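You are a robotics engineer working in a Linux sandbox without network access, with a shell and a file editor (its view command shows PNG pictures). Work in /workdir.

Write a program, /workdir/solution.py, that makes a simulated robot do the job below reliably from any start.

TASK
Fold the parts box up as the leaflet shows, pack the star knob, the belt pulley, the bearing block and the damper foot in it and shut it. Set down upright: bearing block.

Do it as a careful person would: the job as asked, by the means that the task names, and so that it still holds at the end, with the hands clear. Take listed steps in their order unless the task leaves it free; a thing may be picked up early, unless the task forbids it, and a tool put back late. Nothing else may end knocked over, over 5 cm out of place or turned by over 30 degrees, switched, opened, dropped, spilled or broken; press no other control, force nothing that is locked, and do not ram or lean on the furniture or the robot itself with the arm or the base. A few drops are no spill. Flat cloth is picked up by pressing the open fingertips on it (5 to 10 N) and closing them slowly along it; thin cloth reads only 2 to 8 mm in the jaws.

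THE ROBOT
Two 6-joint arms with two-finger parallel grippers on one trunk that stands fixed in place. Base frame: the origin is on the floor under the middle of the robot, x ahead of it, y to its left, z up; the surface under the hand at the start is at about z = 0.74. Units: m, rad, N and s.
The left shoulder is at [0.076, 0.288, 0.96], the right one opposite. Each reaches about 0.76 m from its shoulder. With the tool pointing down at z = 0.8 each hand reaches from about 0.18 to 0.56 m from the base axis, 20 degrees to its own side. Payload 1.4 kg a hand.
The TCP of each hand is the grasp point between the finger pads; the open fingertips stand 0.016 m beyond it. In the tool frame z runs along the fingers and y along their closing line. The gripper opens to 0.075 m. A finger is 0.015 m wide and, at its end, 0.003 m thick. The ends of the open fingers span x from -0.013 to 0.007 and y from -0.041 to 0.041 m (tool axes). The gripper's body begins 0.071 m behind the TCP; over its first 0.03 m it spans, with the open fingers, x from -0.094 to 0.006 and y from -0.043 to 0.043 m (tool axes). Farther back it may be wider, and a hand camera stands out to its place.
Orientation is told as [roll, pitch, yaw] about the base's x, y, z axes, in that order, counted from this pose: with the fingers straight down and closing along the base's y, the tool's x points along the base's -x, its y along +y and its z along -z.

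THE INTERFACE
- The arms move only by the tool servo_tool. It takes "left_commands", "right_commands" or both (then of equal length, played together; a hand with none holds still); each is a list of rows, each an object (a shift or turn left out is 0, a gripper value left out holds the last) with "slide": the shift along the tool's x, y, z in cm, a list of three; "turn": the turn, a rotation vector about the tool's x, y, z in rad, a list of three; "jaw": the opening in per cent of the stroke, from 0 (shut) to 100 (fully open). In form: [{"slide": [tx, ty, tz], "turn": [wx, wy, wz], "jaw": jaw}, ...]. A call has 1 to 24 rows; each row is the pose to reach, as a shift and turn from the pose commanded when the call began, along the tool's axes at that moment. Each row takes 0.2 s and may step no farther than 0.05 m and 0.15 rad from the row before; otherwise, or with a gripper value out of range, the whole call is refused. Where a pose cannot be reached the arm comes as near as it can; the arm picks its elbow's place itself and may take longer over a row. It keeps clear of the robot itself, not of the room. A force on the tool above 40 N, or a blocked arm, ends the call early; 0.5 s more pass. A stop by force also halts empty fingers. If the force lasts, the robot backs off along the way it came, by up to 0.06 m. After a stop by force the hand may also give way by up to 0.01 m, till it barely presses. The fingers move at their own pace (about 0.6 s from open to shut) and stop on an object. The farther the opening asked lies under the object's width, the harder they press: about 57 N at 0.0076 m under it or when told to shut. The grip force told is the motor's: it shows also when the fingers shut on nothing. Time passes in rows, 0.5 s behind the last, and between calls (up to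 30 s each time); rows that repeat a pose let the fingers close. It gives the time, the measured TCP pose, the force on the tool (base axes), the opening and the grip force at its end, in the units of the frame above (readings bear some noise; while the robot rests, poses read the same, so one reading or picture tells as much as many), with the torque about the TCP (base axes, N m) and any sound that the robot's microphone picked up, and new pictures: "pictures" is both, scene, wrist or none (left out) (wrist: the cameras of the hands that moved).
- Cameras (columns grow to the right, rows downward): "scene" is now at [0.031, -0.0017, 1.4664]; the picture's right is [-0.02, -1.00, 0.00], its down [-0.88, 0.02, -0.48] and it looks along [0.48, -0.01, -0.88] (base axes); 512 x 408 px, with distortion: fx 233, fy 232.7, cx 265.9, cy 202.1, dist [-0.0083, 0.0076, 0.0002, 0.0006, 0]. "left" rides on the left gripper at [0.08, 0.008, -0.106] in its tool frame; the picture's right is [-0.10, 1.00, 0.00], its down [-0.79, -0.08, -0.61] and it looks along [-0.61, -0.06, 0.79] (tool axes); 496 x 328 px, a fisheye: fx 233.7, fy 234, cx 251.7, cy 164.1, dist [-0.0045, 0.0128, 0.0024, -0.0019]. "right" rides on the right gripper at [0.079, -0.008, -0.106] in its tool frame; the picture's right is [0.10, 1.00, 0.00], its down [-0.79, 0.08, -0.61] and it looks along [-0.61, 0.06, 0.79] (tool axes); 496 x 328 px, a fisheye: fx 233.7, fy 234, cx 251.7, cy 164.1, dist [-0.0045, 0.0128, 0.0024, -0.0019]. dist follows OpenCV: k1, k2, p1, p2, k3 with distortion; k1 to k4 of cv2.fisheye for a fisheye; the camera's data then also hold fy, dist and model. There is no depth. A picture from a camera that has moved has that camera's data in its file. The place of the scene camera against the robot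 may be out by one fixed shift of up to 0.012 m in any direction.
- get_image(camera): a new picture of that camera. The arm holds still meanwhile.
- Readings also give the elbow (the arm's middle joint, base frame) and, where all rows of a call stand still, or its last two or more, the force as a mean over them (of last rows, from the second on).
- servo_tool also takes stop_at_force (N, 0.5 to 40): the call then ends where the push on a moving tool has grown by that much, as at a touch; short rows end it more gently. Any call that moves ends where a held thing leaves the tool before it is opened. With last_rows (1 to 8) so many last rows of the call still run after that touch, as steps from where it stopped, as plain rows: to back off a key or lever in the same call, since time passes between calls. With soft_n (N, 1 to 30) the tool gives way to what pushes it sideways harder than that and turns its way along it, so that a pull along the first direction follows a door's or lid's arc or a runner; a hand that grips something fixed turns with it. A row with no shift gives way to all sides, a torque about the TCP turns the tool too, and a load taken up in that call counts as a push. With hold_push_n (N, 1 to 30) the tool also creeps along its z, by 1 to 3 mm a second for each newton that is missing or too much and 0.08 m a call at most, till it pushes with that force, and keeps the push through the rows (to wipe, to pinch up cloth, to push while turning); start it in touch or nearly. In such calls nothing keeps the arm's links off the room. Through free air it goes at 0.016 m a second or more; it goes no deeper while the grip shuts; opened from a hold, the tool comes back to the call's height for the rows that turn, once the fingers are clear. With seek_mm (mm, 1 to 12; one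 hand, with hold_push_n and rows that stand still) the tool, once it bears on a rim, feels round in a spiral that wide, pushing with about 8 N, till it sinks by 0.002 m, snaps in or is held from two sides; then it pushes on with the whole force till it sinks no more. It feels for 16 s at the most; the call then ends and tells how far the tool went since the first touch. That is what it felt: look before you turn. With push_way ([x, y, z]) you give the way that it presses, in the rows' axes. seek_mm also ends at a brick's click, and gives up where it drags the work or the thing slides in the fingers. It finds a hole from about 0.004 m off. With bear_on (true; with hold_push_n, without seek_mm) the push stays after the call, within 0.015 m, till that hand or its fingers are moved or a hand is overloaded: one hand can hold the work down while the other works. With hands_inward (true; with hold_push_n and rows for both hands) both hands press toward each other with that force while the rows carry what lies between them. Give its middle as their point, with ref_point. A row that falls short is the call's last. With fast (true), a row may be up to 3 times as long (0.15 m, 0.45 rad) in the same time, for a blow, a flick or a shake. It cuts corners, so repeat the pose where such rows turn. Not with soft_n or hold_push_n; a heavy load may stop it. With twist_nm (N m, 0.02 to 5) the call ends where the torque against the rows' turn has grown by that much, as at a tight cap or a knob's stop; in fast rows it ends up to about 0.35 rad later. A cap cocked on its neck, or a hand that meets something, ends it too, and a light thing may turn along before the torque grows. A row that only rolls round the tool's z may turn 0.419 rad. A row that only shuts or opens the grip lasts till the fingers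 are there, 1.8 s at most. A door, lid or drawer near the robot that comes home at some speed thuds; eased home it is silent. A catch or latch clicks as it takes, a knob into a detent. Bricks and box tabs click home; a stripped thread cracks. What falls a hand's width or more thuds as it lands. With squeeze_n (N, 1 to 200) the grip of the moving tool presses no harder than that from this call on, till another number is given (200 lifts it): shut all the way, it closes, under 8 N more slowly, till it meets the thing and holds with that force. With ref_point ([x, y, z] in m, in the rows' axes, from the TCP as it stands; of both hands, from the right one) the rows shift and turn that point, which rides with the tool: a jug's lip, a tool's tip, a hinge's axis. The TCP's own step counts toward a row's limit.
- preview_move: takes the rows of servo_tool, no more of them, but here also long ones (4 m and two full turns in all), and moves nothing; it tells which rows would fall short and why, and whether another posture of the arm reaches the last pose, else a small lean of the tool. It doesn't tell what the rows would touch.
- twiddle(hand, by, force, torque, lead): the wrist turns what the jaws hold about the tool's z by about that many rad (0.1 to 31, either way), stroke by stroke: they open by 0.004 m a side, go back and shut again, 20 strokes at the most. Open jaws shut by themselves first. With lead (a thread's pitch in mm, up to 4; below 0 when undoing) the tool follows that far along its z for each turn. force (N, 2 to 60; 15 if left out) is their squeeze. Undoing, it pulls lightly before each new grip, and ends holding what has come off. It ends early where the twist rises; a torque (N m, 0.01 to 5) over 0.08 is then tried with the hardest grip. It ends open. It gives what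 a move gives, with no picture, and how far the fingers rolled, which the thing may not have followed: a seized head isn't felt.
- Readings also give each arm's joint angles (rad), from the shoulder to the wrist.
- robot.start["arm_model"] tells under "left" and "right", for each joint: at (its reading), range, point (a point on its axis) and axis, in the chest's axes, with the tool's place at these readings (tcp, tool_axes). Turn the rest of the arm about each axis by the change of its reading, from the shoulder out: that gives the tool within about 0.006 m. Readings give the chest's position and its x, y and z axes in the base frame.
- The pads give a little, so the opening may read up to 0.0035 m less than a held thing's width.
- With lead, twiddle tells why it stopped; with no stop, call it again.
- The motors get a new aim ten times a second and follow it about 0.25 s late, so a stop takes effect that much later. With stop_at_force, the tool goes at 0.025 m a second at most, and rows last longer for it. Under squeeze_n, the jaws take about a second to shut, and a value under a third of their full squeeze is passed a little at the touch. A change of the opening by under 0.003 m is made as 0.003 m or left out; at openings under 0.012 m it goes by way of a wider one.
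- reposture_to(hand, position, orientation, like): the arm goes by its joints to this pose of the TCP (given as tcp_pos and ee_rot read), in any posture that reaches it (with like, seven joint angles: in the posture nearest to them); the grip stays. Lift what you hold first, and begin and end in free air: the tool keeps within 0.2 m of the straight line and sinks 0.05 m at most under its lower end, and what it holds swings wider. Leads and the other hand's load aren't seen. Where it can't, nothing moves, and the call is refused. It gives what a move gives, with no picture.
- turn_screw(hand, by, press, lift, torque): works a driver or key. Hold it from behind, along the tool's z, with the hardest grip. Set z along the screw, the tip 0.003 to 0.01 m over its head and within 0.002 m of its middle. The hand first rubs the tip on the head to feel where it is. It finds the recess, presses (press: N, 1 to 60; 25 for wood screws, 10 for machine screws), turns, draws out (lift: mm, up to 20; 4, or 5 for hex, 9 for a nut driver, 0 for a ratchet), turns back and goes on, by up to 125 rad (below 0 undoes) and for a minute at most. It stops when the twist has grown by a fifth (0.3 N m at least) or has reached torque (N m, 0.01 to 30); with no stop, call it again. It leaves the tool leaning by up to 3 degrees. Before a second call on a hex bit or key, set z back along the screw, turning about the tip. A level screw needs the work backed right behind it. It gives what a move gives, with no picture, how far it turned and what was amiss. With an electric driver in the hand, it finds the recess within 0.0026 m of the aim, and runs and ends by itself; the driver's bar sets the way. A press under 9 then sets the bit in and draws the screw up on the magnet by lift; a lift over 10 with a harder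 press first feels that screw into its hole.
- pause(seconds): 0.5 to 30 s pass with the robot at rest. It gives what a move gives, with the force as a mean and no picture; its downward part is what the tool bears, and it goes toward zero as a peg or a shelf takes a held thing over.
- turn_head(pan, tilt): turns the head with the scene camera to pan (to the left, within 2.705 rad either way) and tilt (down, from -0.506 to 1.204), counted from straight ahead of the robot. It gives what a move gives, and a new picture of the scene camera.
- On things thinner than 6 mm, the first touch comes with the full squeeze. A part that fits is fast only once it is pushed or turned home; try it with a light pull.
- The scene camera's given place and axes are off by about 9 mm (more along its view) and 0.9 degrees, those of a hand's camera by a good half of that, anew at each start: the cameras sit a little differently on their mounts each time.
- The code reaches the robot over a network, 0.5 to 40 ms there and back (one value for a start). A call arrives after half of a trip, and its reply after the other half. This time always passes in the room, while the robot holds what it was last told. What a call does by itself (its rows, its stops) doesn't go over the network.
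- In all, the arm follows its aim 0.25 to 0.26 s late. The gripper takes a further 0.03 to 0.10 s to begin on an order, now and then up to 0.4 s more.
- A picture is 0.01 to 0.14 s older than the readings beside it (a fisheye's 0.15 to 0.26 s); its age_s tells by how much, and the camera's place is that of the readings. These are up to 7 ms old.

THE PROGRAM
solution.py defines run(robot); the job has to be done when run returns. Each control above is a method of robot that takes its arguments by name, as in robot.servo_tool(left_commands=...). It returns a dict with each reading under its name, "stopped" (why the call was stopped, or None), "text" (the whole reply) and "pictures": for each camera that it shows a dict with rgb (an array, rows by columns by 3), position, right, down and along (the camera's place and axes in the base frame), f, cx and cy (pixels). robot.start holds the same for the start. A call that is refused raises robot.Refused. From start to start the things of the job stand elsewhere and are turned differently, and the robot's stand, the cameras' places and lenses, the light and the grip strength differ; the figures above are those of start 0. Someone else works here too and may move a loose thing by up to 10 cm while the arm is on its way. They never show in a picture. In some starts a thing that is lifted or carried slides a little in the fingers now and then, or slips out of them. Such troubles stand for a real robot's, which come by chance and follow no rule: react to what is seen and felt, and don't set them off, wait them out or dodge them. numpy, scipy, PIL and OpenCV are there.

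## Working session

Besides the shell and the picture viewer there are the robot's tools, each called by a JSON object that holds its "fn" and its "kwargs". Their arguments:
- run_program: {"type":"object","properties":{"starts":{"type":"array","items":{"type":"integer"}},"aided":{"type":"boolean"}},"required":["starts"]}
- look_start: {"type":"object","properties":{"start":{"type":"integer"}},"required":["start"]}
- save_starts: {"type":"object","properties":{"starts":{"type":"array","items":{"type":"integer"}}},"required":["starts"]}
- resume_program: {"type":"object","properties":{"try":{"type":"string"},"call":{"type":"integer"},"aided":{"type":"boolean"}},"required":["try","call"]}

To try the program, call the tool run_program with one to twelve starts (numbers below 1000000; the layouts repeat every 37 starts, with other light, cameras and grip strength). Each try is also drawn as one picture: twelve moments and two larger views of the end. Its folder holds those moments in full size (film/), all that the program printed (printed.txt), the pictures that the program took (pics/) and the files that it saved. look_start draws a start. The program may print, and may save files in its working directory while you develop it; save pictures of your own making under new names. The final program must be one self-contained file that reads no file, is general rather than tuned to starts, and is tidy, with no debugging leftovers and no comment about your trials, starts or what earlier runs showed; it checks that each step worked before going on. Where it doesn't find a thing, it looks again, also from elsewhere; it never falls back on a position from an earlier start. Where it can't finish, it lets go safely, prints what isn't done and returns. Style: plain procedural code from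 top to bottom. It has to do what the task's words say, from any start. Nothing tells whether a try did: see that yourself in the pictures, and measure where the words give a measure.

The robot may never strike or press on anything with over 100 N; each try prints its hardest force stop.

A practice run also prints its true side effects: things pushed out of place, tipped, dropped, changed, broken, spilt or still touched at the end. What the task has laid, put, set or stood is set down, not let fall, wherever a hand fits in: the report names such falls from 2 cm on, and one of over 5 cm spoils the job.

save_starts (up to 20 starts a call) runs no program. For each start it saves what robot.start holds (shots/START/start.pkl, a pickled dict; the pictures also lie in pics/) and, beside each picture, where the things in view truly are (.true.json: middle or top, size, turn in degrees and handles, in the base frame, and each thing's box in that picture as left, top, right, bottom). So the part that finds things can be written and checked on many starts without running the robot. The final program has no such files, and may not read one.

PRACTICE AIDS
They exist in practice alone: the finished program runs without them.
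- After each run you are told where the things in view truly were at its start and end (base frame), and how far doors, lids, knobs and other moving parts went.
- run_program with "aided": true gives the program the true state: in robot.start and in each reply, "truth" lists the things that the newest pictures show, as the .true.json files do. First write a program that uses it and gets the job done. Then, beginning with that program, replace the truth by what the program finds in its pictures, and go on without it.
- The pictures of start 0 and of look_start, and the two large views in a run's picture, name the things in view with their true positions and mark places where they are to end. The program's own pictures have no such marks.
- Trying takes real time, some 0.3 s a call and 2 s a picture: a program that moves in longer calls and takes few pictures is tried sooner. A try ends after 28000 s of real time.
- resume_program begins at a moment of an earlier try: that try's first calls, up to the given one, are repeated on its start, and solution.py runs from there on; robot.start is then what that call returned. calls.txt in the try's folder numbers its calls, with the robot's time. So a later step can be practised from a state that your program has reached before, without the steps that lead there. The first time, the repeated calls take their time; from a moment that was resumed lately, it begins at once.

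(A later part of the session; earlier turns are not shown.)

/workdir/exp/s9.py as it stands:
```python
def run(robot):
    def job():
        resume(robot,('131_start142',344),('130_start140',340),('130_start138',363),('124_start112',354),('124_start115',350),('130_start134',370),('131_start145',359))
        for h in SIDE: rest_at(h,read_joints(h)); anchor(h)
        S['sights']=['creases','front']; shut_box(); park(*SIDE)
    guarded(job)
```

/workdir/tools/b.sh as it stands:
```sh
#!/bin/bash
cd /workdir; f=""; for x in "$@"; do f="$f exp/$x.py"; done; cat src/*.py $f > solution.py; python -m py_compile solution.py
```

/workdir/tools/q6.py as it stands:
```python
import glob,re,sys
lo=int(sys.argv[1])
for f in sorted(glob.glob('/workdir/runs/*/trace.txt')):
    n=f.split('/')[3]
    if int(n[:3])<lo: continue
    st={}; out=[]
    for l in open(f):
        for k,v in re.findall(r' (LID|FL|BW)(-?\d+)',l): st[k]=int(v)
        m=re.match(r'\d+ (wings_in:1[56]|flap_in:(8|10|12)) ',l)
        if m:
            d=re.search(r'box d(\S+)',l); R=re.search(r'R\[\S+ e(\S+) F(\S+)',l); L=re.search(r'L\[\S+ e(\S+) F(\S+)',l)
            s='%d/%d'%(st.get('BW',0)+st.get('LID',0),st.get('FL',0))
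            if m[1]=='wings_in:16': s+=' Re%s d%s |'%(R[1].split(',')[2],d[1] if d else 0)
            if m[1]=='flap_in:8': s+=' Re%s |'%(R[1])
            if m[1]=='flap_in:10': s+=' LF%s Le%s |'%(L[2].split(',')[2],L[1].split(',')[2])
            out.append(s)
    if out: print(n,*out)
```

```bash
cd /workdir; python tools/q6.py 132; grep -E "wings_in|flap_in|press_lid" runs/132_start142/trace.txt | cut -c1-170
```

```text
132_start142 148/64 154/64 Re2 d-1,-3,2 | 157/114 Re0,6,2 | 174/100 LF10 Le-5 | 183/89
364 wings_in:8 L[-77,26,121] e0,1,-1 F0,2,1 g49 R[73,1,138] e1,-4,-1 F-1,3,0 g63 BW91 LID30 LW64 box d-3,2,2   
365 settle<wings_in:9 L[-77,26,121] e0,1,-1 F1,2,0 g49  box d-3,2,2   
366 wings_in:10 L[-68,13,112] e0,4,1 F-2,4,1 g32 R[64,-8,135] e1,-2,-4 F2,0,-0 g58 LID33 FL64 LW110 RW96 box d-1,-1,2   
367 wings_in:15 L[-69,-9,80] e2,2,1 F-2,2,2 g33 R[64,-36,96] e1,0,0 F2,3,-2 g58 LID57 box d-2,-2,1   
368 wings_in:16 L[-75,-11,73] e1,2,2 F-1,-1,1 g43 R[70,-40,82] e1,-2,2 F1,0,-0 g59 LID63 LW88 RW88 box d-1,-3,2   
369 wings_in:17 L[-36,40,64] e-2,-1,-0 F0,1,5 g0  box d-1,-3,2   
370 wings_in:19 R[110,-90,112] e0,-1,-0 F0,2,-0 g17  box d-1,-3,2   
371 flap_in:6 L[-36,40,65] e1,0,0 F0,-2,-0 g0 R[-15,-79,93] e1,-2,-0 F0,0,2 g0  box d-1,-3,2   
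372 settle<flap_in:7 R[-15,-79,93] e1,-1,-2 F1,-1,1 g0  box d-1,-3,2   
373 flap_in:8 L[-36,40,64] e1,-2,-1 F-1,0,4 g0 R[-15,-57,64] e0,6,2 F1,-3,2 g0 LID66 FL114 box d-1,0,2   
374 flap_in:10 L[-36,36,54] e0,-3,-5 F1,3,10 g0 R[-15,-63,54] e3,2,-2 F0,-3,-0 g0 LID83 FL100 box d-1,0,2   
375 flap_in:12 R[-5,-90,67] e0,1,0 F-2,2,-2 g0 LID92 FL89 box d-6,-6,3   
376 travel<flap_in:13 R[68,-86,151] e-1,0,-2 F0,-2,-1 g75  box d-6,-6,3   
377 press_lid:4 L[-36,-22,59] e-3,-3,-3 F0,1,0 g0  box d-6,-6,3   
378 press_lid:7 L[-36,-22,47] e-6,-4,-4 F0,0,2 g0  box d-6,-6,3   
379 press_lid:8  box d-6,-6,3   
380 press_lid:9 L[-36,-13,109] e-1,0,1 F0,0,-1 g0  box d-6,-6,3   
```

{"fn": "resume_program", "kwargs": {"try": "124_start112", "call": 354, "aided": true}}

```text
start 112: the program ran to its end; ended at 920 s after 41 calls; force stops 0; side effects: none; picture: runs/133_start112/film.png
truly, at the start (base frame, m): parts box middle [0.495, 0.146, 0.741], turned 1.0 degrees; star knob middle [0.307, -0.128, 0.756], turned -88.0 degrees; parts box inside top [0.495, 0.147, 0.743], turned 1.0 degrees; belt pulley middle [0.31, -0.2, 0.755], turned -88.0 degrees; bearing block middle [0.405, -0.124, 0.758], turned 2.0 degrees; damper foot middle [0.408, -0.196, 0.756], turned -88.0 degrees; order tray middle [0.359, -0.162, 0.747], turned -88.0 degrees; parts box left front ear middle [0.389, 0.049, 0.741], turned to -0.0 degrees (shut 90.0, open 0.0); blue t-shirt middle [0.438, -0.399, 0.777], its own corners (two of the hem, then the upper outer ends) [[0.414, -0.428, 0.745], [0.425, -0.369, 0.745], [0.408, -0.31, 0.745], [0.484, -0.445, 0.745]], the middle of its top edge [0.452, -0.372, 0.804], 19% lying open; parts box left side middle [0.387, 0.144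, 0.741], turned to 0.0 degrees (shut 90.0, open 0.0); shirt basket middle [0.43, -0.39, 0.77], turned -90.0 degrees; parts box inner wall middle [0.498, 0.003, 0.741], turned to 0.0 degrees (shut 90.0, open 0.0); parts box left back ear middle [0.386, 0.237, 0.741], turned to 0.0 degrees (shut 90.0, open 0.0); parts box front wall middle [0.497, 0.052, 0.741], turned to -0.0 degrees (shut 90.0, open 0.0); parts box wall top middle [0.497, 0.028, 0.741], turned to -0.0 degrees (shut 90.0, open 0.0); parts box back wall middle [0.494, 0.239, 0.741], turned to -0.0 degrees (shut 90.0, open 0.0)
truly, at the end (base frame, m): parts box inside top [0.383, 0.08, 0.743], turned -86.0 degrees; folded blue t-shirt middle [0.405, 0.545, 0.771], turned -89.0 degrees; blue t-shirt middle [0.438, -0.399, 0.777], its own corners (two of the hem, then the upper outer ends) [[0.414, -0.428, 0.745], [0.425, -0.369, 0.745], [0.408, -0.31, 0.745], [0.484, -0.445, 0.745]], the middle of its top edge [0.452, -0.372, 0.804], 19% lying open; shirt basket middle [0.43, -0.39, 0.77], turned -90.0 degrees; folded blue t-shirt middle [0.415, 0.549, 0.75], turned -91.0 degrees; order tray middle [0.359, -0.162, 0.747], turned -88.0 degrees; parts box left side middle [0.376, 0.166, 0.763], turned to 90.3 degrees (shut 90.0, open 0.0); parts box left lid wing middle [0.379, 0.162, 0.765], turned to 87.5 degrees (shut 90.0, open 0.0); parts box wall top middle [0.313, 0.075, 0.785], turned to 89.8 degrees (shut 90.0, open 0.0)
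truly, parts that move: parts box left front ear turns from 90 (shut) to 0 (open) degrees: -0 at the start, -34.8 to 145.6 on the way, 89.5 at the end; parts box left side turns from 90 (shut) to 0 (open) degrees: 0 at the start, 0 to 148.2 on the way, 90.3 at the end; parts box inner wall turns from 90 (shut) to 0 (open) degrees: 0 at the start, 0 to 102.1 on the way, 89.3 at the end; parts box left back ear turns from 90 (shut) to 0 (open) degrees: 0 at the start, -34.7 to 150.4 on the way, 89.5 at the end; parts box front wall turns from 90 (shut) to 0 (open) degrees: -0 at the start, -0 to 90.7 on the way, 89.3 at the end; parts box wall top turns from 90 (shut) to 0 (open) degrees: -0 at the start, -0 to 97.2 on the way, 89.8 at the end; parts box back wall turns from 90 (shut) to 0 (open) degrees: -0 at the start, -0.9 to 90.6 on the way, 90 at the end; parts box left lid wing turns from 90 (shut) to 0 (open) degrees: 0 at the start, 0 to 111.5 on the way, 87.5 at the end
362:; 394:RBE95 BW90 LID93 LW88 RW88 FL87;
```

{"fn": "resume_program", "kwargs": {"try": "130_start138", "call": 363, "aided": true}}

```text
start 138: the program ran to its end; ended at 920 s after 41 calls; force stops 0; side effects: none; picture: runs/134_start138/film.png
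truly, at the start (base frame, m): parts box middle [0.356, 0.091, 0.741], turned -85.0 degrees; star knob middle [0.448, -0.259, 0.756], turned 90.0 degrees; parts box inside top [0.357, 0.091, 0.743], turned -85.0 degrees; belt pulley middle [0.448, -0.187, 0.755], turned 90.0 degrees; bearing block middle [0.35, -0.259, 0.758], turned 180.0 degrees; damper foot middle [0.35, -0.187, 0.756], turned 90.0 degrees; parts box right front ear middle [0.271, -0.025, 0.741], turned to -0.0 degrees (shut 90.0, open 0.0); parts box front wall middle [0.263, 0.083, 0.741], turned to -0.0 degrees (shut 90.0, open 0.0); parts box wall top middle [0.238, 0.08, 0.741], turned to -0.0 degrees (shut 90.0, open 0.0); parts box inner wall middle [0.214, 0.078, 0.741], turned to -0.0 degrees (shut 90.0, open 0.0); parts box right side middle [0.366, -0.016, 0.741], turned to 0.0 degrees (shut 90.0, open 0.0); parts box left front ear middle [0.251, 0.19, 0.741], turned to -0.0 degrees (shut 90.0, open 0.0); parts box right back ear middle [0.458, -0.008, 0.741], turned to 0.0 degrees (shut 90.0, open 0.0); parts box left side middle [0.346, 0.199, 0.741], turned to 0.0 degrees (shut 90.0, open 0.0); parts box back wall middle [0.448, 0.1, 0.741], turned to -0.0 degrees (shut 90.0, open 0.0); order tray middle [0.398, -0.223, 0.747], turned 90.0 degrees
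truly, at the end (base frame, m): parts box inside top [0.388, 0.085, 0.743], turned -85.0 degrees; blue t-shirt middle [0.438, -0.449, 0.777], its own corners (two of the hem, then the upper outer ends) [[0.414, -0.478, 0.745], [0.425, -0.419, 0.745], [0.408, -0.36, 0.745], [0.484, -0.495, 0.745]], the middle of its top edge [0.452, -0.422, 0.804], 19% lying open; folded blue t-shirt middle [0.405, 0.495, 0.771], turned -89.0 degrees; shirt basket middle [0.43, -0.44, 0.77], turned -90.0 degrees; folded blue t-shirt middle [0.415, 0.5, 0.75], turned -91.0 degrees; order tray middle [0.402, -0.225, 0.747], turned 90.0 degrees; parts box left side middle [0.378, 0.171, 0.763], turned to 90.5 degrees (shut 90.0, open 0.0); parts box left lid wing middle [0.381, 0.168, 0.765], turned to 87.6 degrees (shut 90.0, open 0.0); parts box wall top middle [0.318, 0.079, 0.785], turned to 88.9 degrees (shut 90.0, open 0.0)
truly, parts that move: parts box right front ear turns from 90 (shut) to 0 (open) degrees: -0 at the start, -29.5 to 151.3 on the way, 89.5 at the end; parts box front wall turns from 90 (shut) to 0 (open) degrees: -0 at the start, -0 to 90.7 on the way, 89.3 at the end; parts box wall top turns from 90 (shut) to 0 (open) degrees: -0 at the start, -0 to 97.8 on the way, 88.9 at the end; parts box inner wall turns from 90 (shut) to 0 (open) degrees: -0 at the start, -0 to 104.9 on the way, 90.1 at the end; parts box right side turns from 90 (shut) to 0 (open) degrees: 0 at the start, 0 to 146.9 on the way, 89.7 at the end; parts box left front ear turns from 90 (shut) to 0 (open) degrees: -0 at the start, -27 to 146.1 on the way, 89.6 at the end; parts box right back ear turns from 90 (shut) to 0 (open) degrees: 0 at the start, -29.4 to 149.1 on the way, 89.8 at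 the end; parts box left side turns from 90 (shut) to 0 (open) degrees: 0 at the start, 0 to 145.7 on the way, 90.5 at the end
371:; 403:RBE93 BW90 LID92 LW88 RW88 FL88;
```

{"fn": "resume_program", "kwargs": {"try": "130_start140", "call": 340, "aided": true}}

```text
start 140: the program ran to its end; ended at 863 s after 41 calls; force stops 0; side effects: none; picture: runs/135_start140/film.png
truly, at the start (base frame, m): parts box middle [0.39, 0.199, 0.741], turned -111.0 degrees; star knob middle [0.289, 0.002, 0.756], turned -99.0 degrees; parts box inside top [0.391, 0.199, 0.743], turned -111.0 degrees; belt pulley middle [0.278, -0.069, 0.755], turned -99.0 degrees; bearing block middle [0.386, -0.013, 0.758], turned -9.0 degrees; damper foot middle [0.375, -0.084, 0.756], turned -99.0 degrees; parts box front wall middle [0.303, 0.233, 0.741], turned to -0.0 degrees (shut 90.0, open 0.0); parts box wall top middle [0.279, 0.241, 0.741], turned to -0.0 degrees (shut 90.0, open 0.0); parts box inner wall middle [0.257, 0.25, 0.741], turned to 0.0 degrees (shut 90.0, open 0.0); parts box left front ear middle [0.339, 0.334, 0.741], turned to -0.0 degrees (shut 90.0, open 0.0); parts box right front ear middle [0.262, 0.132, 0.741], turned to -0.0 degrees (shut 90.0, open 0.0); parts box left side middle [0.428, 0.3, 0.741], turned to 0.0 degrees (shut 90.0, open 0.0); blue t-shirt middle [0.338, -0.299, 0.777], its own corners (two of the hem, then the upper outer ends) [[0.314, -0.328, 0.745], [0.325, -0.269, 0.745], [0.308, -0.21, 0.745], [0.384, -0.345, 0.745]], the middle of its top edge [0.352, -0.272, 0.804], 19% lying open; parts box right side middle [0.351, 0.098, 0.741], turned to 0.0 degrees (shut 90.0, open 0.0); parts box back wall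 middle [0.477, 0.166, 0.741], turned to -0.0 degrees (shut 90.0, open 0.0); shirt basket middle [0.33, -0.29, 0.77], turned -90.0 degrees
truly, at the end (base frame, m): parts box inside top [0.39, 0.151, 0.743], turned -88.0 degrees; folded blue t-shirt middle [0.305, 0.645, 0.771], turned -89.0 degrees; blue t-shirt middle [0.338, -0.299, 0.777], its own corners (two of the hem, then the upper outer ends) [[0.314, -0.328, 0.745], [0.325, -0.269, 0.745], [0.308, -0.21, 0.745], [0.384, -0.345, 0.745]], the middle of its top edge [0.352, -0.272, 0.804], 19% lying open; folded blue t-shirt middle [0.315, 0.649, 0.75], turned -91.0 degrees; shirt basket middle [0.33, -0.29, 0.77], turned -90.0 degrees; parts box left side middle [0.386, 0.237, 0.763], turned to 89.8 degrees (shut 90.0, open 0.0); parts box left lid wing middle [0.388, 0.233, 0.765], turned to 87.5 degrees (shut 90.0, open 0.0); parts box wall top middle [0.32, 0.148, 0.785], turned to 89.9 degrees (shut 90.0, open 0.0); parts box front wall middle [0.317, 0.148, 0.763], turned to 89.3 degrees (shut 90.0, open 0.0); parts box lid middle [0.393, 0.151, 0.782], turned to 92.0 degrees (shut 90.0, open 0.0); parts box back wall middle [0.46, 0.153, 0.763], turned to 90.5 degrees (shut 90.0, open 0.0); box leaflet middle [0.646, 0.54, 0.873], turned -96.0 degrees
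truly, parts that move: parts box front wall turns from 90 (shut) to 0 (open) degrees: -0 at the start, -0 to 90.9 on the way, 89.3 at the end; parts box wall top turns from 90 (shut) to 0 (open) degrees: -0 at the start, -0 to 97.8 on the way, 89.9 at the end; parts box inner wall turns from 90 (shut) to 0 (open) degrees: 0 at the start, 0 to 103.8 on the way, 89.2 at the end; parts box left front ear turns from 90 (shut) to 0 (open) degrees: -0 at the start, -27.9 to 142.9 on the way, 89.5 at the end; parts box right front ear turns from 90 (shut) to 0 (open) degrees: -0 at the start, -23.2 to 148.9 on the way, 89.5 at the end; parts box left side turns from 90 (shut) to 0 (open) degrees: 0 at the start, 0 to 146.5 on the way, 89.8 at the end; parts box right side turns from 90 (shut) to 0 (open) degrees: 0 at the start, 0 to 144.3 on the way, 90 at the end; parts box back wall turns from 90 (shut) to 0 (open) degrees: -0 at the start, -0.9 to 90.6 on the way, 90.5 at the end
348:; 380:RBE92 BW90 LID90 LW88 RW88 FL88;
```

```bash
cd /workdir; python tools/q6.py 132; for r in 133_start112 134_start138 135_start140; do grep -E "flap_in:1[02]|press_lid:7" runs/$r/trace.txt | cut -c1-170; done
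```

```text
132_start142 148/64 154/64 Re2 d-1,-3,2 | 157/114 Re0,6,2 | 174/100 LF10 Le-5 | 183/89
133_start112 139/56 141/56 Re-0 d0,2,3 | 161/104 Re-1,3,2 | 182/88 LF7 Le-12 | 182/88
134_start138 149/66 155/66 Re1 d0,-1,3 | 160/112 Re1,3,3 | 183/88 LF7 Le-11 | 183/88
135_start140 149/65 155/65 Re0 d-1,-1,2 | 160/113 Re0,5,2 | 177/97 LF13 Le-6 | 181/90
384 flap_in:10 L[-36,36,54] e-3,-8,-12 F0,2,7 g0 R[-15,-63,54] e1,10,4 F0,-1,1 g0 BW90 LID92 FL88 box d-3,-2,3   
385 flap_in:12 R[-5,-90,67] e1,1,-0 F-1,1,-1 g0  box d-3,-2,3   
388 press_lid:7 L[-36,-22,47] e-5,-5,-5 F0,1,4 g0  box d-3,-2,4   
393 flap_in:10 L[-36,36,54] e1,-5,-11 F0,1,7 g0 R[-15,-63,54] e2,9,4 F0,0,0 g0 LID92 FL88 box d-1,-2,3   
394 flap_in:12 R[-5,-90,67] e1,0,2 F-2,2,-1 g0  box d-1,-2,3   
397 press_lid:7 L[-36,-22,47] e-4,-4,-5 F-1,0,4 g0  box d-1,-2,3   
370 flap_in:10 L[-36,36,54] e1,-2,-6 F-1,3,13 g0 R[-15,-63,54] e4,3,-3 F0,-3,1 g0 LID86 FL97 box d-1,-1,2   
371 flap_in:12 R[-5,-90,67] e2,2,-1 F-3,2,-1 g0 LID90 FL90 box d-2,-6,2   
374 press_lid:7 L[-36,-22,47] e-1,-3,-4 F0,-1,4 g0  box d-2,-6,2   
```

```bash
cd /workdir && grep -E "stand_lid:2[5-9]|wings_in|flap_in:[68]|glance" runs/133_start112/trace.txt | cut -c1-190; echo; grep -E "stand_lid:2[5-9]|wings_in|flap_in:[68]|glance" runs/130_start134/trace.txt | cut -c1-190; grep -h "^err\|err \[" runs/12[3-9]*/printed.txt runs/13[01]*/printed.txt | sed 's/.*err/err/' | head -0; for r in runs/124_start112 runs/130_start134 runs/129_start120 runs/129_start122 runs/129_start127; do grep -o "err \[.*\]" $r/printed.txt; done
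```

```text
369 stand_lid:25 R[75,35,138] e1,-1,-1 F-1,5,-1 g60 LID40    
370 settle<stand_lid:26 R[75,35,138] e0,-1,-0 F1,-1,-1 g60     
371 stand_lid:27 R[75,10,144] e1,1,-2 F-1,3,1 g60 LID43 FL65 RW64    
372 jaws<stand_lid:28 L[-37,-68,32] e-3,-2,-2 F-1,-1,1 g26     
373 stand_lid:29 L[-160,-75,80] e0,0,0 F1,-3,0 g0     
374 wings_in:8 L[-77,26,121] e-1,3,1 F-1,1,1 g49 R[73,1,138] e2,0,-3 F0,1,1 g60 LID48 FL67    
375 settle<wings_in:9 L[-77,26,121] e0,2,-0 F0,2,2 g49 BW75 FL64    
376 wings_in:10 L[-68,13,112] e-1,0,-1 F-2,1,3 g33 R[64,-8,135] e1,1,-6 F3,1,-2 g57 LID51 FL56 LW96 RW100 box d3,0,2   
377 wings_in:15 L[-69,-9,80] e2,-4,-1 F-2,0,4 g33 R[64,-36,96] e2,0,-3 F1,2,-2 g57 LID64 LW98 box d2,2,3 t1   
378 wings_in:16 L[-75,-11,73] e2,-2,0 F1,1,3 g44 R[70,-40,82] e0,2,-0 F1,-2,0 g60 LBE90 LID66 LW88 RW88 box d0,2,3   
379 wings_in:17 L[-36,40,64] e0,-2,0 F-1,1,5 g0 BW91 box d0,2,3   
380 wings_in:19 R[110,-90,112] e-1,3,1 F0,0,-1 g11 RBE90 box d0,2,3   
381 flap_in:6 L[-36,40,65] e2,-2,-0 F0,-1,0 g0 R[-15,-79,94] e-2,0,1 F1,-1,1 g0  box d0,2,3   
383 flap_in:8 L[-36,40,64] e1,-3,-3 F0,4,3 g0 R[-15,-57,64] e-1,3,2 F2,-5,2 g0 BW89 LID72 FL104 box d0,2,3   

255 snap<glance:2 R[-43,-26,71] e0,0,-1 F-1,1,-1 g43     
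255 glance 0.49 [-2.6  1.3  0. ]
278 snap<glance:2 R[-42,29,71] e-1,0,-1 F2,-2,-0 g40     
278 glance 0.50 [-0.8 -0.  -0.5]
301 snap<glance:2 R[41,28,71] e0,1,0 F-1,1,-0 g26     
301 glance 0.56 [-1.7  0.9 -0.3]
346 snap<glance:2 R[41,-26,71] e1,-2,-2 F-1,1,-1 g44     
346 glance 0.48 [-0.7  0.4 -0. ]
377 stand_lid:25 R[75,35,138] e-1,0,-1 F-2,5,0 g60 RBE89 LID40    
378 settle<stand_lid:26 R[75,35,138] e1,-1,-0 F-1,4,-1 g60     
379 stand_lid:27 R[75,10,145] e2,0,-3 F-1,3,0 g60 LID44 FL65 RW64    
380 jaws<stand_lid:28 L[-37,-68,32] e-2,-2,-2 F-1,-2,-0 g26     
381 stand_lid:29 L[-160,-75,80] e-1,0,-0 F0,-2,0 g0 BW72    
382 wings_in:8 L[-77,26,121] e0,2,-1 F-2,-2,0 g49 R[73,1,138] e3,-1,-3 F0,3,1 g60 BW74 LID48    
383 settle<wings_in:9 L[-77,26,121] e0,2,-0 F0,-3,-1 g49     
384 wings_in:10 L[-68,13,112] e0,1,1 F-3,2,1 g34 R[64,-8,135] e3,0,-5 F3,0,1 g58 BW76 LID53 FL56 LW96 RW100 box d2,-1,3   
385 wings_in:15 L[-69,-9,80] e4,2,6 F-5,1,8 g34 R[64,-36,96] e0,0,-1 F2,0,-0 g58 LBE97 LID65 RW109 box d3,-1,3   
386 wings_in:16 L[-75,-10,76] e3,2,3 F0,-1,2 g42 R[70,-39,85] e1,1,-0 F1,0,-1 g60 LBE89 LID67 LW88 RW89 box d-1,-1,3   
387 wings_in:17 L[-36,47,61] e0,0,2 F-1,2,6 g0 BW85 LID69 box d-1,-1,3   
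388 wings_in:19 R[110,-89,115] e1,1,2 F1,-1,-0 g18  box d-1,-1,3   
389 flap_in:6 L[-36,47,61] e0,0,1 F0,-1,1 g0 R[-15,-80,96] e1,1,-0 F2,-2,0 g0  box d-1,-1,3   
391 flap_in:8 L[-36,47,61] e0,-2,-2 F-2,1,6 g0 R[-15,-57,64] e-2,3,4 F2,-5,0 g0 LID74 FL106 box d-1,-1,3   
err [ 1.3 -3.9 -0.5]
err [5.2 3.8 0.7]
err [-14.5   4.2   1.1]
err [-19.1   6.3   1.4]
err [-8.2 -4.4 -0.7]
```

```bash
cd /workdir && tools/b.sh r0 r1
```

```text
(no output)
```

{"fn": "run_program", "kwargs": {"starts": [151,152,153,154,155,156,157,158,159,160], "aided": true}}

```text
start 151: the program ran to its end; ended at 892 s after 381 calls; force stops 0; side effects: none; picture: runs/136_start151/film.png
truly, at the start (base frame, m): parts box middle [0.294, 0.037, 0.741], turned -89.0 degrees; star knob middle [0.437, -0.212, 0.756], turned 103.0 degrees; parts box inside top [0.296, 0.037, 0.743], turned -89.0 degrees; belt pulley middle [0.421, -0.142, 0.755], turned 103.0 degrees; bearing block middle [0.342, -0.235, 0.758], turned -167.0 degrees; damper foot middle [0.325, -0.164, 0.756], turned 103.0 degrees; parts box front wall middle [0.201, 0.035, 0.741], turned to -0.0 degrees (shut 90.0, open 0.0); parts box wall top middle [0.176, 0.035, 0.741], turned to -0.0 degrees (shut 90.0, open 0.0); parts box right side middle [0.296, -0.072, 0.741], turned to 0.0 degrees (shut 90.0, open 0.0); parts box inner wall middle [0.151, 0.034, 0.741], turned to -0.0 degrees (shut 90.0, open 0.0); parts box right front ear middle [0.201, -0.073, 0.741], turned to -0.0 degrees (shut 90.0, open 0.0); parts box back wall middle [0.387, 0.038, 0.741], turned to -0.0 degrees (shut 90.0, open 0.0); parts box left side middle [0.292, 0.145, 0.741], turned to 0.0 degrees (shut 90.0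, open 0.0); order tray middle [0.38, -0.188, 0.747], turned 103.0 degrees; parts box left front ear middle [0.197, 0.143, 0.741], turned to -0.0 degrees (shut 90.0, open 0.0); blue t-shirt middle [0.388, -0.449, 0.777], its own corners (two of the hem, then the upper outer ends) [[0.364, -0.478, 0.745], [0.375, -0.419, 0.745], [0.358, -0.36, 0.745], [0.434, -0.495, 0.745]], the middle of its top edge [0.402, -0.422, 0.804], 19% lying open
truly, at the end (base frame, m): parts box inside top [0.38, 0.078, 0.743], turned -88.0 degrees; folded blue t-shirt middle [0.355, 0.495, 0.771], turned -89.0 degrees; blue t-shirt middle [0.388, -0.449, 0.777], its own corners (two of the hem, then the upper outer ends) [[0.364, -0.478, 0.745], [0.375, -0.419, 0.745], [0.358, -0.36, 0.745], [0.434, -0.495, 0.745]], the middle of its top edge [0.402, -0.422, 0.804], 19% lying open; folded blue t-shirt middle [0.365, 0.499, 0.75], turned -91.0 degrees; shirt basket middle [0.38, -0.44, 0.77], turned -90.0 degrees; order tray middle [0.38, -0.188, 0.747], turned 103.0 degrees; parts box left side middle [0.375, 0.165, 0.763], turned to 90.0 degrees (shut 90.0, open 0.0); parts box left lid wing middle [0.378, 0.161, 0.766], turned to 87.5 degrees (shut 90.0, open 0.0); parts box wall top middle [0.31, 0.076, 0.785], turned to 88.9 degrees (shut 90.0, open 0.0)
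truly, parts that move: parts box front wall turns from 90 (shut) to 0 (open) degrees: -0 at the start, -0 to 90.7 on the way, 89.3 at the end; parts box wall top turns from 90 (shut) to 0 (open) degrees: -0 at the start, -0 to 97.9 on the way, 88.9 at the end; parts box right side turns from 90 (shut) to 0 (open) degrees: 0 at the start, 0 to 147.5 on the way, 90 at the end; parts box inner wall turns from 90 (shut) to 0 (open) degrees: -0 at the start, -0 to 108.4 on the way, 90.2 at the end; parts box right front ear turns from 90 (shut) to 0 (open) degrees: -0 at the start, -32.1 to 144.7 on the way, 89.5 at the end; parts box back wall turns from 90 (shut) to 0 (open) degrees: -0 at the start, -0.9 to 90.6 on the way, 90.4 at the end; parts box left side turns from 90 (shut) to 0 (open) degrees: 0 at the start, 0 to 146.9 on the way, 90 at the end; parts box left front ear turns from 90 (shut) to 0 (open) degrees: -0 at the start, -29.5 to 146.6 on the way, 89.6 at the end
drag [-23  -1   2]; drag [-3  4  1]; err [ 4.4 -6.3 -0.8] edge 194 taken -105
69:; 80:RS13; 91:LS12; 101:LS86 LBE-13 LFE-13; 111:RS86 RBE-14 RFE-14; 122:RS78 RFE85; 133:LS78 LFE86; 148:RS87 LS87 FW21; 169:RFE90 FW89 IW90 WT90; 184:LBE89; 199:RBE86(93); 246:LS91 BW37 LW61 RW62 FL67; 261:glance0.38; 269:bel r-20 [3 0] ; 289:sta r36 [-1 -1] ; 309:dam r0 [0 2] ; 332:bea r12 [-3  0] ; 336:; 348:; 380:BW90 LID92 LW88 RW88 FL88; The box is folded, packed and shut.

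start 152: the program ran to its end; ended at 909 s after 393 calls; force stops 0; side effects: none; picture: runs/136_start152/film.png
truly, at the start (base frame, m): parts box middle [0.31, 0.089, 0.741], turned -96.0 degrees; star knob middle [0.239, -0.101, 0.756], turned -91.0 degrees; parts box inside top [0.312, 0.088, 0.743], turned -96.0 degrees; belt pulley middle [0.238, -0.173, 0.755], turned -91.0 degrees; bearing block middle [0.337, -0.102, 0.758], turned -1.0 degrees; damper foot middle [0.336, -0.174, 0.756], turned -91.0 degrees; parts box front wall middle [0.218, 0.099, 0.741], turned to -0.0 degrees (shut 90.0, open 0.0); parts box right side middle [0.299, -0.019, 0.741], turned to 0.0 degrees (shut 90.0, open 0.0); parts box right front ear middle [0.204, -0.008, 0.741], turned to -0.0 degrees (shut 90.0, open 0.0); parts box wall top middle [0.193, 0.102, 0.741], turned to -0.0 degrees (shut 90.0, open 0.0); parts box inner wall middle [0.169, 0.104, 0.741], turned to -0.0 degrees (shut 90.0, open 0.0); parts box back wall middle [0.403, 0.078, 0.741], turned to -0.0 degrees (shut 90.0, open 0.0); parts box right back ear middle [0.391, -0.029, 0.741], turned to 0.0 degrees (shut 90.0, open 0.0); parts box left side middle [0.322, 0.196, 0.741], turned to 0.0 degrees (shut 90.0, open 0.0); parts box left front ear middle [0.227, 0.206, 0.741], turned to -0.0 degrees (shut 90.0, open 0.0); order tray middle [0.288, -0.138, 0.747], turned -91.0 degrees
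truly, at the end (base frame, m): parts box inside top [0.391, 0.075, 0.743], turned -89.0 degrees; folded blue t-shirt middle [0.355, 0.545, 0.771], turned -89.0 degrees; blue t-shirt middle [0.388, -0.399, 0.777], its own corners (two of the hem, then the upper outer ends) [[0.364, -0.428, 0.745], [0.375, -0.369, 0.745], [0.358, -0.31, 0.745], [0.434, -0.445, 0.745]], the middle of its top edge [0.402, -0.372, 0.804], 19% lying open; folded blue t-shirt middle [0.365, 0.549, 0.75], turned -91.0 degrees; shirt basket middle [0.38, -0.39, 0.77], turned -90.0 degrees; parts box left side middle [0.388, 0.161, 0.763], turned to 90.3 degrees (shut 90.0, open 0.0); parts box left lid wing middle [0.391, 0.157, 0.765], turned to 87.6 degrees (shut 90.0, open 0.0); order tray middle [0.288, -0.138, 0.747], turned -91.0 degrees; box leaflet middle [0.626, 0.476, 0.873], turned -85.0 degrees; parts box wall top middle [0.321, 0.073, 0.785], turned to 89.0 degrees (shut 90.0, open 0.0); parts box front wall middle [0.318, 0.073, 0.763], turned to 89.3 degrees (shut 90.0, open 0.0)
truly, parts that move: parts box front wall turns from 90 (shut) to 0 (open) degrees: -0 at the start, -0 to 90.7 on the way, 89.3 at the end; parts box right side turns from 90 (shut) to 0 (open) degrees: 0 at the start, 0 to 152.3 on the way, 89.6 at the end; parts box right front ear turns from 90 (shut) to 0 (open) degrees: -0 at the start, -50.7 to 147.4 on the way, 89.5 at the end; parts box wall top turns from 90 (shut) to 0 (open) degrees: -0 at the start, -0 to 97.7 on the way, 89 at the end; parts box inner wall turns from 90 (shut) to 0 (open) degrees: -0 at the start, -0 to 109 on the way, 90 at the end; parts box back wall turns from 90 (shut) to 0 (open) degrees: -0 at the start, -0.9 to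 90.6 on the way, 90.3 at the end; parts box right back ear turns from 90 (shut) to 0 (open) degrees: 0 at the start, -50.7 to 144.8 on the way, 89.7 at the end; parts box left side turns from 90 (shut) to 0 (open) degrees: 0 at the start, 0 to 147.6 on the way, 90.3 at the end
drag [-1  0 -2]; drag [11 -3  0]; miss l 5; err [-11.4   2.2   0.2] edge 180 taken -63
67:; 78:RS13; 89:LS12; 99:LS87 LBE-15 LFE-15; 109:RS89 RBE-23(-16) RFE-23; 120:RS79 RFE86; 131:LS77 LFE85; 146:RS89 LS87 FW21; 164:FW89 IW88 WT91; 179:LBE88; 195:RBE85 LFE90; 242:BW38 LW59 RW62 FL66; packing: the belt pulley has moved
258:; 280:sta l-20 [-2  0] ; 301:bel r12 [-2 -3] ; 321:dam r36 [-2 -3] ; 344:bea r28 [-6  0] ; 348:; 360:; 392:RBE90 BW90 LID92 LW88 RW88 FL88; The box is folded, packed and shut.

start 153: the program ran to its end; ended at 876 s after 374 calls; force stops 0; side effects: none; picture: runs/136_start153/film.png
truly, at the start (base frame, m): parts box middle [0.302, 0.289, 0.741], turned -108.0 degrees; star knob middle [0.417, 0.046, 0.756], turned -98.0 degrees; parts box inside top [0.304, 0.288, 0.743], turned -108.0 degrees; belt pulley middle [0.407, -0.026, 0.755], turned -98.0 degrees; bearing block middle [0.514, 0.032, 0.758], turned -8.0 degrees; damper foot middle [0.504, -0.039, 0.756], turned -98.0 degrees; blue t-shirt middle [0.388, -0.249, 0.777], its own corners (two of the hem, then the upper outer ends) [[0.364, -0.278, 0.745], [0.375, -0.219, 0.745], [0.358, -0.16, 0.745], [0.434, -0.295, 0.745]], the middle of its top edge [0.402, -0.222, 0.804], 19% lying open; parts box right side middle [0.269, 0.186, 0.741], turned to 0.0 degrees (shut 90.0, open 0.0); parts box front wall middle [0.213, 0.318, 0.741], turned to -0.0 degrees (shut 90.0, open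 0.0); shirt basket middle [0.38, -0.24, 0.77], turned -90.0 degrees; parts box back wall middle [0.391, 0.26, 0.741], turned to -0.0 degrees (shut 90.0, open 0.0); parts box wall top middle [0.19, 0.325, 0.741], turned to -0.0 degrees (shut 90.0, open 0.0); parts box right front ear middle [0.178, 0.216, 0.741], turned to -0.0 degrees (shut 90.0, open 0.0); parts box right back ear middle [0.357, 0.158, 0.741], turned to 0.0 degrees (shut 90.0, open 0.0); parts box left side middle [0.336, 0.392, 0.741], turned to 0.0 degrees (shut 90.0, open 0.0); parts box inner wall middle [0.167, 0.333, 0.741], turned to -0.0 degrees (shut 90.0, open 0.0)
truly, at the end (base frame, m): parts box inside top [0.39, 0.192, 0.743], turned -88.0 degrees; parts box left side middle [0.385, 0.278, 0.763], turned to 90.0 degrees (shut 90.0, open 0.0); folded blue t-shirt middle [0.355, 0.695, 0.771], turned -89.0 degrees; parts box left lid wing middle [0.388, 0.275, 0.765], turned to 87.5 degrees (shut 90.0, open 0.0); blue t-shirt middle [0.388, -0.249, 0.777], its own corners (two of the hem, then the upper outer ends) [[0.364, -0.278, 0.745], [0.375, -0.219, 0.745], [0.358, -0.16, 0.745], [0.434, -0.295, 0.745]], the middle of its top edge [0.402, -0.222, 0.804], 19% lying open; folded blue t-shirt middle [0.365, 0.699, 0.75], turned -91.0 degrees; parts box wall top middle [0.32, 0.189, 0.785], turned to 88.4 degrees (shut 90.0, open 0.0); shirt basket middle [0.38, -0.24, 0.77], turned -90.0 degrees; parts box front wall middle [0.317, 0.189, 0.763], turned to 89.3 degrees (shut 90.0, open 0.0); parts box lid middle [0.393, 0.192, 0.781], turned to 92.5 degrees (shut 90.0, open 0.0); parts box back wall middle [0.46, 0.194, 0.763], turned to 90.4 degrees (shut 90.0, open 0.0); parts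 box right lid wing middle [0.394, 0.109, 0.765], turned to 87.5 degrees (shut 90.0, open 0.0); parts box right side middle [0.392, 0.105, 0.763], turned to 89.6 degrees (shut 90.0, open 0.0)
truly, parts that move: parts box right side turns from 90 (shut) to 0 (open) degrees: 0 at the start, 0 to 143.9 on the way, 89.6 at the end; parts box front wall turns from 90 (shut) to 0 (open) degrees: -0 at the start, -0 to 91 on the way, 89.3 at the end; parts box back wall turns from 90 (shut) to 0 (open) degrees: -0 at the start, -0.8 to 90.6 on the way, 90.4 at the end; parts box wall top turns from 90 (shut) to 0 (open) degrees: -0 at the start, -0 to 97.9 on the way, 88.4 at the end; parts box right front ear turns from 90 (shut) to 0 (open) degrees: -0 at the start, -22 to 148.2 on the way, 89.5 at the end; parts box right back ear turns from 90 (shut) to 0 (open) degrees: 0 at the start, -22 to 143.7 on the way, 89.8 at the end; parts box left side turns from 90 (shut) to 0 (open) degrees: 0 at the start, 0 to 146.6 on the way, 90 at the end; parts box inner wall turns from 90 (shut) to 0 (open) degrees: -0 at the start, -0 to 108.7 on the way, 88.7 at the end
miss r 1; miss r 2; miss r 4; drag [-7 14 -5]; drag [3 1 1]; miss r 7; err [-6.2 -1.3  0.3] edge 185 taken 84
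67:; 78:RS13; 89:LS12; 99:LS86 LBE-12 LFE-12; 109:RS84 RBE-8(-15) RFE-8; 120:RS76 RFE87; 131:LS78 LFE83; 146:RS85 LS86 FW21; 164:LFE90 FW89 IW89 WT90; 179:RS90 LBE86; 194:RBE84(89); 241:LS92 BW40 LW59 RW62 FL68; 263:bea l20 [-4 -3] ; 283:dam l28 [ 2 -4] ; 305:sta l0 [-2  1] ; 317:glance0.40; 325:bel l12 [-1 -3] ; 329:; 341:; 373:RBE90 BW90 LID92 LW88 RW88 FL88(96); The box is folded, packed and shut.

start 154: the program ran to its end; ended at 934 s after 397 calls; force stops 0; side effects: none; picture: runs/136_start154/film.png
truly, at the start (base frame, m): parts box middle [0.48, 0.197, 0.741], turned -96.0 degrees; star knob middle [0.492, -0.014, 0.756], turned -95.0 degrees; parts box inside top [0.481, 0.197, 0.743], turned -96.0 degrees; belt pulley middle [0.486, -0.086, 0.755], turned -95.0 degrees; bearing block middle [0.589, -0.023, 0.758], turned -5.0 degrees; damper foot middle [0.583, -0.094, 0.756], turned -95.0 degrees; parts box inner wall middle [0.338, 0.211, 0.741], turned to 0.0 degrees (shut 90.0, open 0.0); parts box wall top middle [0.362, 0.209, 0.741], turned to -0.0 degrees (shut 90.0, open 0.0); parts box front wall middle [0.387, 0.206, 0.741], turned to -0.0 degrees (shut 90.0, open 0.0); parts box right front ear middle [0.374, 0.099, 0.741], turned to -0.0 degrees (shut 90.0, open 0.0); parts box left front ear middle [0.396, 0.314, 0.741], turned to -0.0 degrees (shut 90.0, open 0.0); parts box right side middle [0.468, 0.089, 0.741], turned to 0.0 degrees (shut 90.0, open 0.0); parts box left side middle [0.491, 0.304, 0.741], turned to 0.0 degrees (shut 90.0, open 0.0); parts box back wall middle [0.572, 0.187, 0.741], turned to -0.0 degrees (shut 90.0, open 0.0); parts box right back ear middle [0.561, 0.08, 0.741],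 turned to 0.0 degrees (shut 90.0, open 0.0); parts box left back ear middle [0.583, 0.295, 0.741], turned to 0.0 degrees (shut 90.0, open 0.0)
truly, at the end (base frame, m): parts box inside top [0.377, 0.127, 0.743], turned -77.0 degrees; folded blue t-shirt middle [0.455, 0.645, 0.771], turned -89.0 degrees; parts box left side middle [0.355, 0.211, 0.763], turned to 90.1 degrees (shut 90.0, open 0.0); parts box left lid wing middle [0.358, 0.208, 0.767], turned to 87.5 degrees (shut 90.0, open 0.0); folded blue t-shirt middle [0.465, 0.65, 0.75], turned -91.0 degrees; blue t-shirt middle [0.488, -0.299, 0.777], its own corners (two of the hem, then the upper outer ends) [[0.464, -0.328, 0.745], [0.475, -0.269, 0.745], [0.458, -0.21, 0.745], [0.534, -0.345, 0.745]], the middle of its top edge [0.502, -0.272, 0.804], 19% lying open; shirt basket middle [0.48, -0.29, 0.77], turned -90.0 degrees; parts box wall top middle [0.308, 0.111, 0.785], turned to 89.0 degrees (shut 90.0, open 0.0); parts box lid middle [0.38, 0.128, 0.783], turned to 91.0 degrees (shut 90.0, open 0.0); parts box lid flap middle [0.315, 0.113, 0.764], turned to 89.3 degrees (shut 90.0, open 0.0); parts box front wall middle [0.305, 0.11, 0.763], turned to 89.3 degrees (shut 90.0, open 0.0); parts box back wall middle [0.445, 0.143, 0.763], turned to 90.4 degrees (shut 90.0, open 0.0)
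truly, parts that move: parts box inner wall turns from 90 (shut) to 0 (open) degrees: 0 at the start, 0 to 104.4 on the way, 90.1 at the end; parts box wall top turns from 90 (shut) to 0 (open) degrees: -0 at the start, -0 to 97.4 on the way, 89 at the end; parts box front wall turns from 90 (shut) to 0 (open) degrees: -0 at the start, -0 to 90.9 on the way, 89.3 at the end; parts box right front ear turns from 90 (shut) to 0 (open) degrees: -0 at the start, -23.1 to 150.2 on the way, 89.5 at the end; parts box left front ear turns from 90 (shut) to 0 (open) degrees: -0 at the start, -27.9 to 141.7 on the way, 89.6 at the end; parts box right side turns from 90 (shut) to 0 (open) degrees: 0 at the start, 0 to 144.3 on the way, 89.6 at the end; parts box left side turns from 90 (shut) to 0 (open) degrees: 0 at the start, 0 to 146.4 on the way, 90.1 at the end; parts box back wall turns from 90 (shut) to 0 (open) degrees: -0 at the start, -0.9 to 90.6 on the way, 90.4 at the end
miss r 0; drag [15 -5 -1]; miss r 7; err [-6.4  6.7  1.5] edge 247 taken 24
61:; 72:RS8; 83:RS14; 94:RS19 LS12; 104:LS86 LBE-12 LFE-12; 114:RS85 RBE-9 RFE-9; 125:RS76 RFE88; 136:LS76 LFE83; 151:RS85 LS86 FW21; 172:LFE90 FW89 IW88 WT91 E[4 0 0]; 187:RS90 LBE88; 202:RBE85; 249:LS92 BW40 LW61 RW61 FL67; 277:bea r28 [-2 -3] ; 301:sta l20 [-3 -3] ; 325:dam r28 [-3 -1] ; 340:glance0.37; 348:bel r12 [-3 -2] ; 352:; 364:; 396:BW90(96) LID91(86) LW88 RW87 FL89(96) d[-13   5  15]; The box is folded, packed and shut.

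start 155: the program ran to its end; ended at 886 s after 379 calls; force stops 0; side effects: none; picture: runs/136_start155/film.png
truly, at the start (base frame, m): parts box middle [0.404, 0.179, 0.741], turned -92.0 degrees; star knob middle [0.298, -0.075, 0.756], turned -74.0 degrees; parts box inside top [0.405, 0.179, 0.743], turned -92.0 degrees; belt pulley middle [0.318, -0.144, 0.755], turned -74.0 degrees; bearing block middle [0.392, -0.048, 0.758], turned 16.0 degrees; damper foot middle [0.412, -0.117, 0.756], turned -74.0 degrees; blue t-shirt middle [0.388, -0.349, 0.777], its own corners (two of the hem, then the upper outer ends) [[0.364, -0.378, 0.745], [0.375, -0.319, 0.745], [0.358, -0.26, 0.745], [0.434, -0.395, 0.745]], the middle of its top edge [0.402, -0.322, 0.804], 19% lying open; order tray middle [0.356, -0.096, 0.747], turned -74.0 degrees; shirt basket middle [0.38, -0.34, 0.77], turned -90.0 degrees; parts box right front ear middle [0.305, 0.074, 0.741], turned to -0.0 degrees (shut 90.0, open 0.0); parts box front wall middle [0.31, 0.182, 0.741], turned to -0.0 degrees (shut 90.0, open 0.0); parts box wall top middle [0.286, 0.183, 0.741], turned to -0.0 degrees (shut 90.0, open 0.0); parts box inner wall middle [0.261, 0.183, 0.741], turned to 0.0 degrees (shut 90.0, open 0.0); parts box right side middle [0.4, 0.071, 0.741], turned to 0.0 degrees (shut 90.0, open 0.0); parts box left front ear middle [0.312, 0.29, 0.741], turned to -0.0 degrees (shut 90.0, open 0.0); parts box left side middle [0.407, 0.287, 0.741], turned to 0.0 degrees (shut 90.0, open 0.0)
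truly, at the end (base frame, m): parts box inside top [0.385, 0.103, 0.743], turned -87.0 degrees; blue t-shirt middle [0.388, -0.349, 0.777], its own corners (two of the hem, then the upper outer ends) [[0.364, -0.378, 0.745], [0.375, -0.319, 0.745], [0.358, -0.26, 0.745], [0.434, -0.395, 0.745]], the middle of its top edge [0.402, -0.322, 0.804], 19% lying open; folded blue t-shirt middle [0.355, 0.595, 0.771], turned -89.0 degrees; shirt basket middle [0.38, -0.34, 0.77], turned -90.0 degrees; folded blue t-shirt middle [0.365, 0.599, 0.75], turned -91.0 degrees; parts box left side middle [0.379, 0.19, 0.763], turned to 90.2 degrees (shut 90.0, open 0.0); parts box left lid wing middle [0.382, 0.186, 0.765], turned to 87.5 degrees (shut 90.0, open 0.0); parts box wall top middle [0.314, 0.1, 0.785], turned to 89.4 degrees (shut 90.0, open 0.0); parts box front wall middle [0.311, 0.1, 0.763], turned to 89.3 degrees (shut 90.0, open 0.0); parts box lid middle [0.388, 0.104, 0.782], turned to 92.2 degrees (shut 90.0, open 0.0); box leaflet middle [0.634, 0.552, 0.873], turned -85.0 degrees
truly, parts that move: parts box right front ear turns from 90 (shut) to 0 (open) degrees: -0 at the start, -28.7 to 149.5 on the way, 89.5 at the end; parts box front wall turns from 90 (shut) to 0 (open) degrees: -0 at the start, -0 to 90.7 on the way, 89.3 at the end; parts box wall top turns from 90 (shut) to 0 (open) degrees: -0 at the start, -0 to 97.8 on the way, 89.4 at the end; parts box inner wall turns from 90 (shut) to 0 (open) degrees: 0 at the start, 0 to 108.4 on the way, 89.6 at the end; parts box right side turns from 90 (shut) to 0 (open) degrees: 0 at the start, 0 to 146.8 on the way, 90.1 at the end; parts box left front ear turns from 90 (shut) to 0 (open) degrees: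 -0 at the start, -32.6 to 144.5 on the way, 89.5 at the end; parts box left side turns from 90 (shut) to 0 (open) degrees: 0 at the start, 0 to 147.7 on the way, 90.2 at the end; parts box left back ear turns from 90 (shut) to 0 (open) degrees: 0 at the start, -32.6 to 151.7 on the way, 89.8 at the end
miss l 0; drag [-4  6  1]; err [ 2.6 -4.8 -0.9] edge 190 taken -9
63:; 74:RS13; 85:LS12; 95:LS87 LBE-15 LFE-15; 105:RS86 RBE-13 RFE-13; 116:RS79 RFE88; 127:LS78 LFE85; 142:RS86 LS87 FW22; 163:LFE90 FW89 IW88 WT91; 178:LBE89; 193:RBE84; 240:LS92 BW38 LW59 RW61 FL65 d[-9 -2 -1]; 265:bea l12 [ 4 -2] ; 286:bel r28 [-2 -4] ; 309:dam r36 [-2 -2] ; 322:glance0.39; 330:sta l12 [ 0 -3] ; 334:; 346:LID6; 378:RBE91 BW90 LID92 LW88 RW88 FL88; The box is folded, packed and shut.

start 156: the program ran to its end; ended at 866 s after 371 calls; force stops 0; side effects: none; picture: runs/136_start156/film.png
truly, at the start (base frame, m): parts box middle [0.399, 0.153, 0.741], turned -111.0 degrees; star knob middle [0.327, -0.042, 0.756], turned -101.0 degrees; parts box inside top [0.401, 0.153, 0.743], turned -111.0 degrees; belt pulley middle [0.313, -0.113, 0.755], turned -101.0 degrees; bearing block middle [0.423, -0.06, 0.758], turned -11.0 degrees; damper foot middle [0.41, -0.131, 0.756], turned -101.0 degrees; parts box front wall middle [0.312, 0.187, 0.741], turned to -0.0 degrees (shut 90.0, open 0.0); parts box wall top middle [0.289, 0.196, 0.741], turned to -0.0 degrees (shut 90.0, open 0.0); parts box inner wall middle [0.266, 0.205, 0.741], turned to 0.0 degrees (shut 90.0, open 0.0); parts box left front ear middle [0.349, 0.289, 0.741], turned to -0.0 degrees (shut 90.0, open 0.0); parts box left side middle [0.438, 0.254, 0.741], turned to 0.0 degrees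 (shut 90.0, open 0.0); parts box right front ear middle [0.271, 0.087, 0.741], turned to -0.0 degrees (shut 90.0, open 0.0); parts box right side middle [0.36, 0.053, 0.741], turned to 0.0 degrees (shut 90.0, open 0.0); order tray middle [0.369, -0.087, 0.747], turned -101.0 degrees; parts box back wall middle [0.486, 0.12, 0.741], turned to -0.0 degrees (shut 90.0, open 0.0); parts box left back ear middle [0.525, 0.22, 0.741], turned to 0.0 degrees (shut 90.0, open 0.0)
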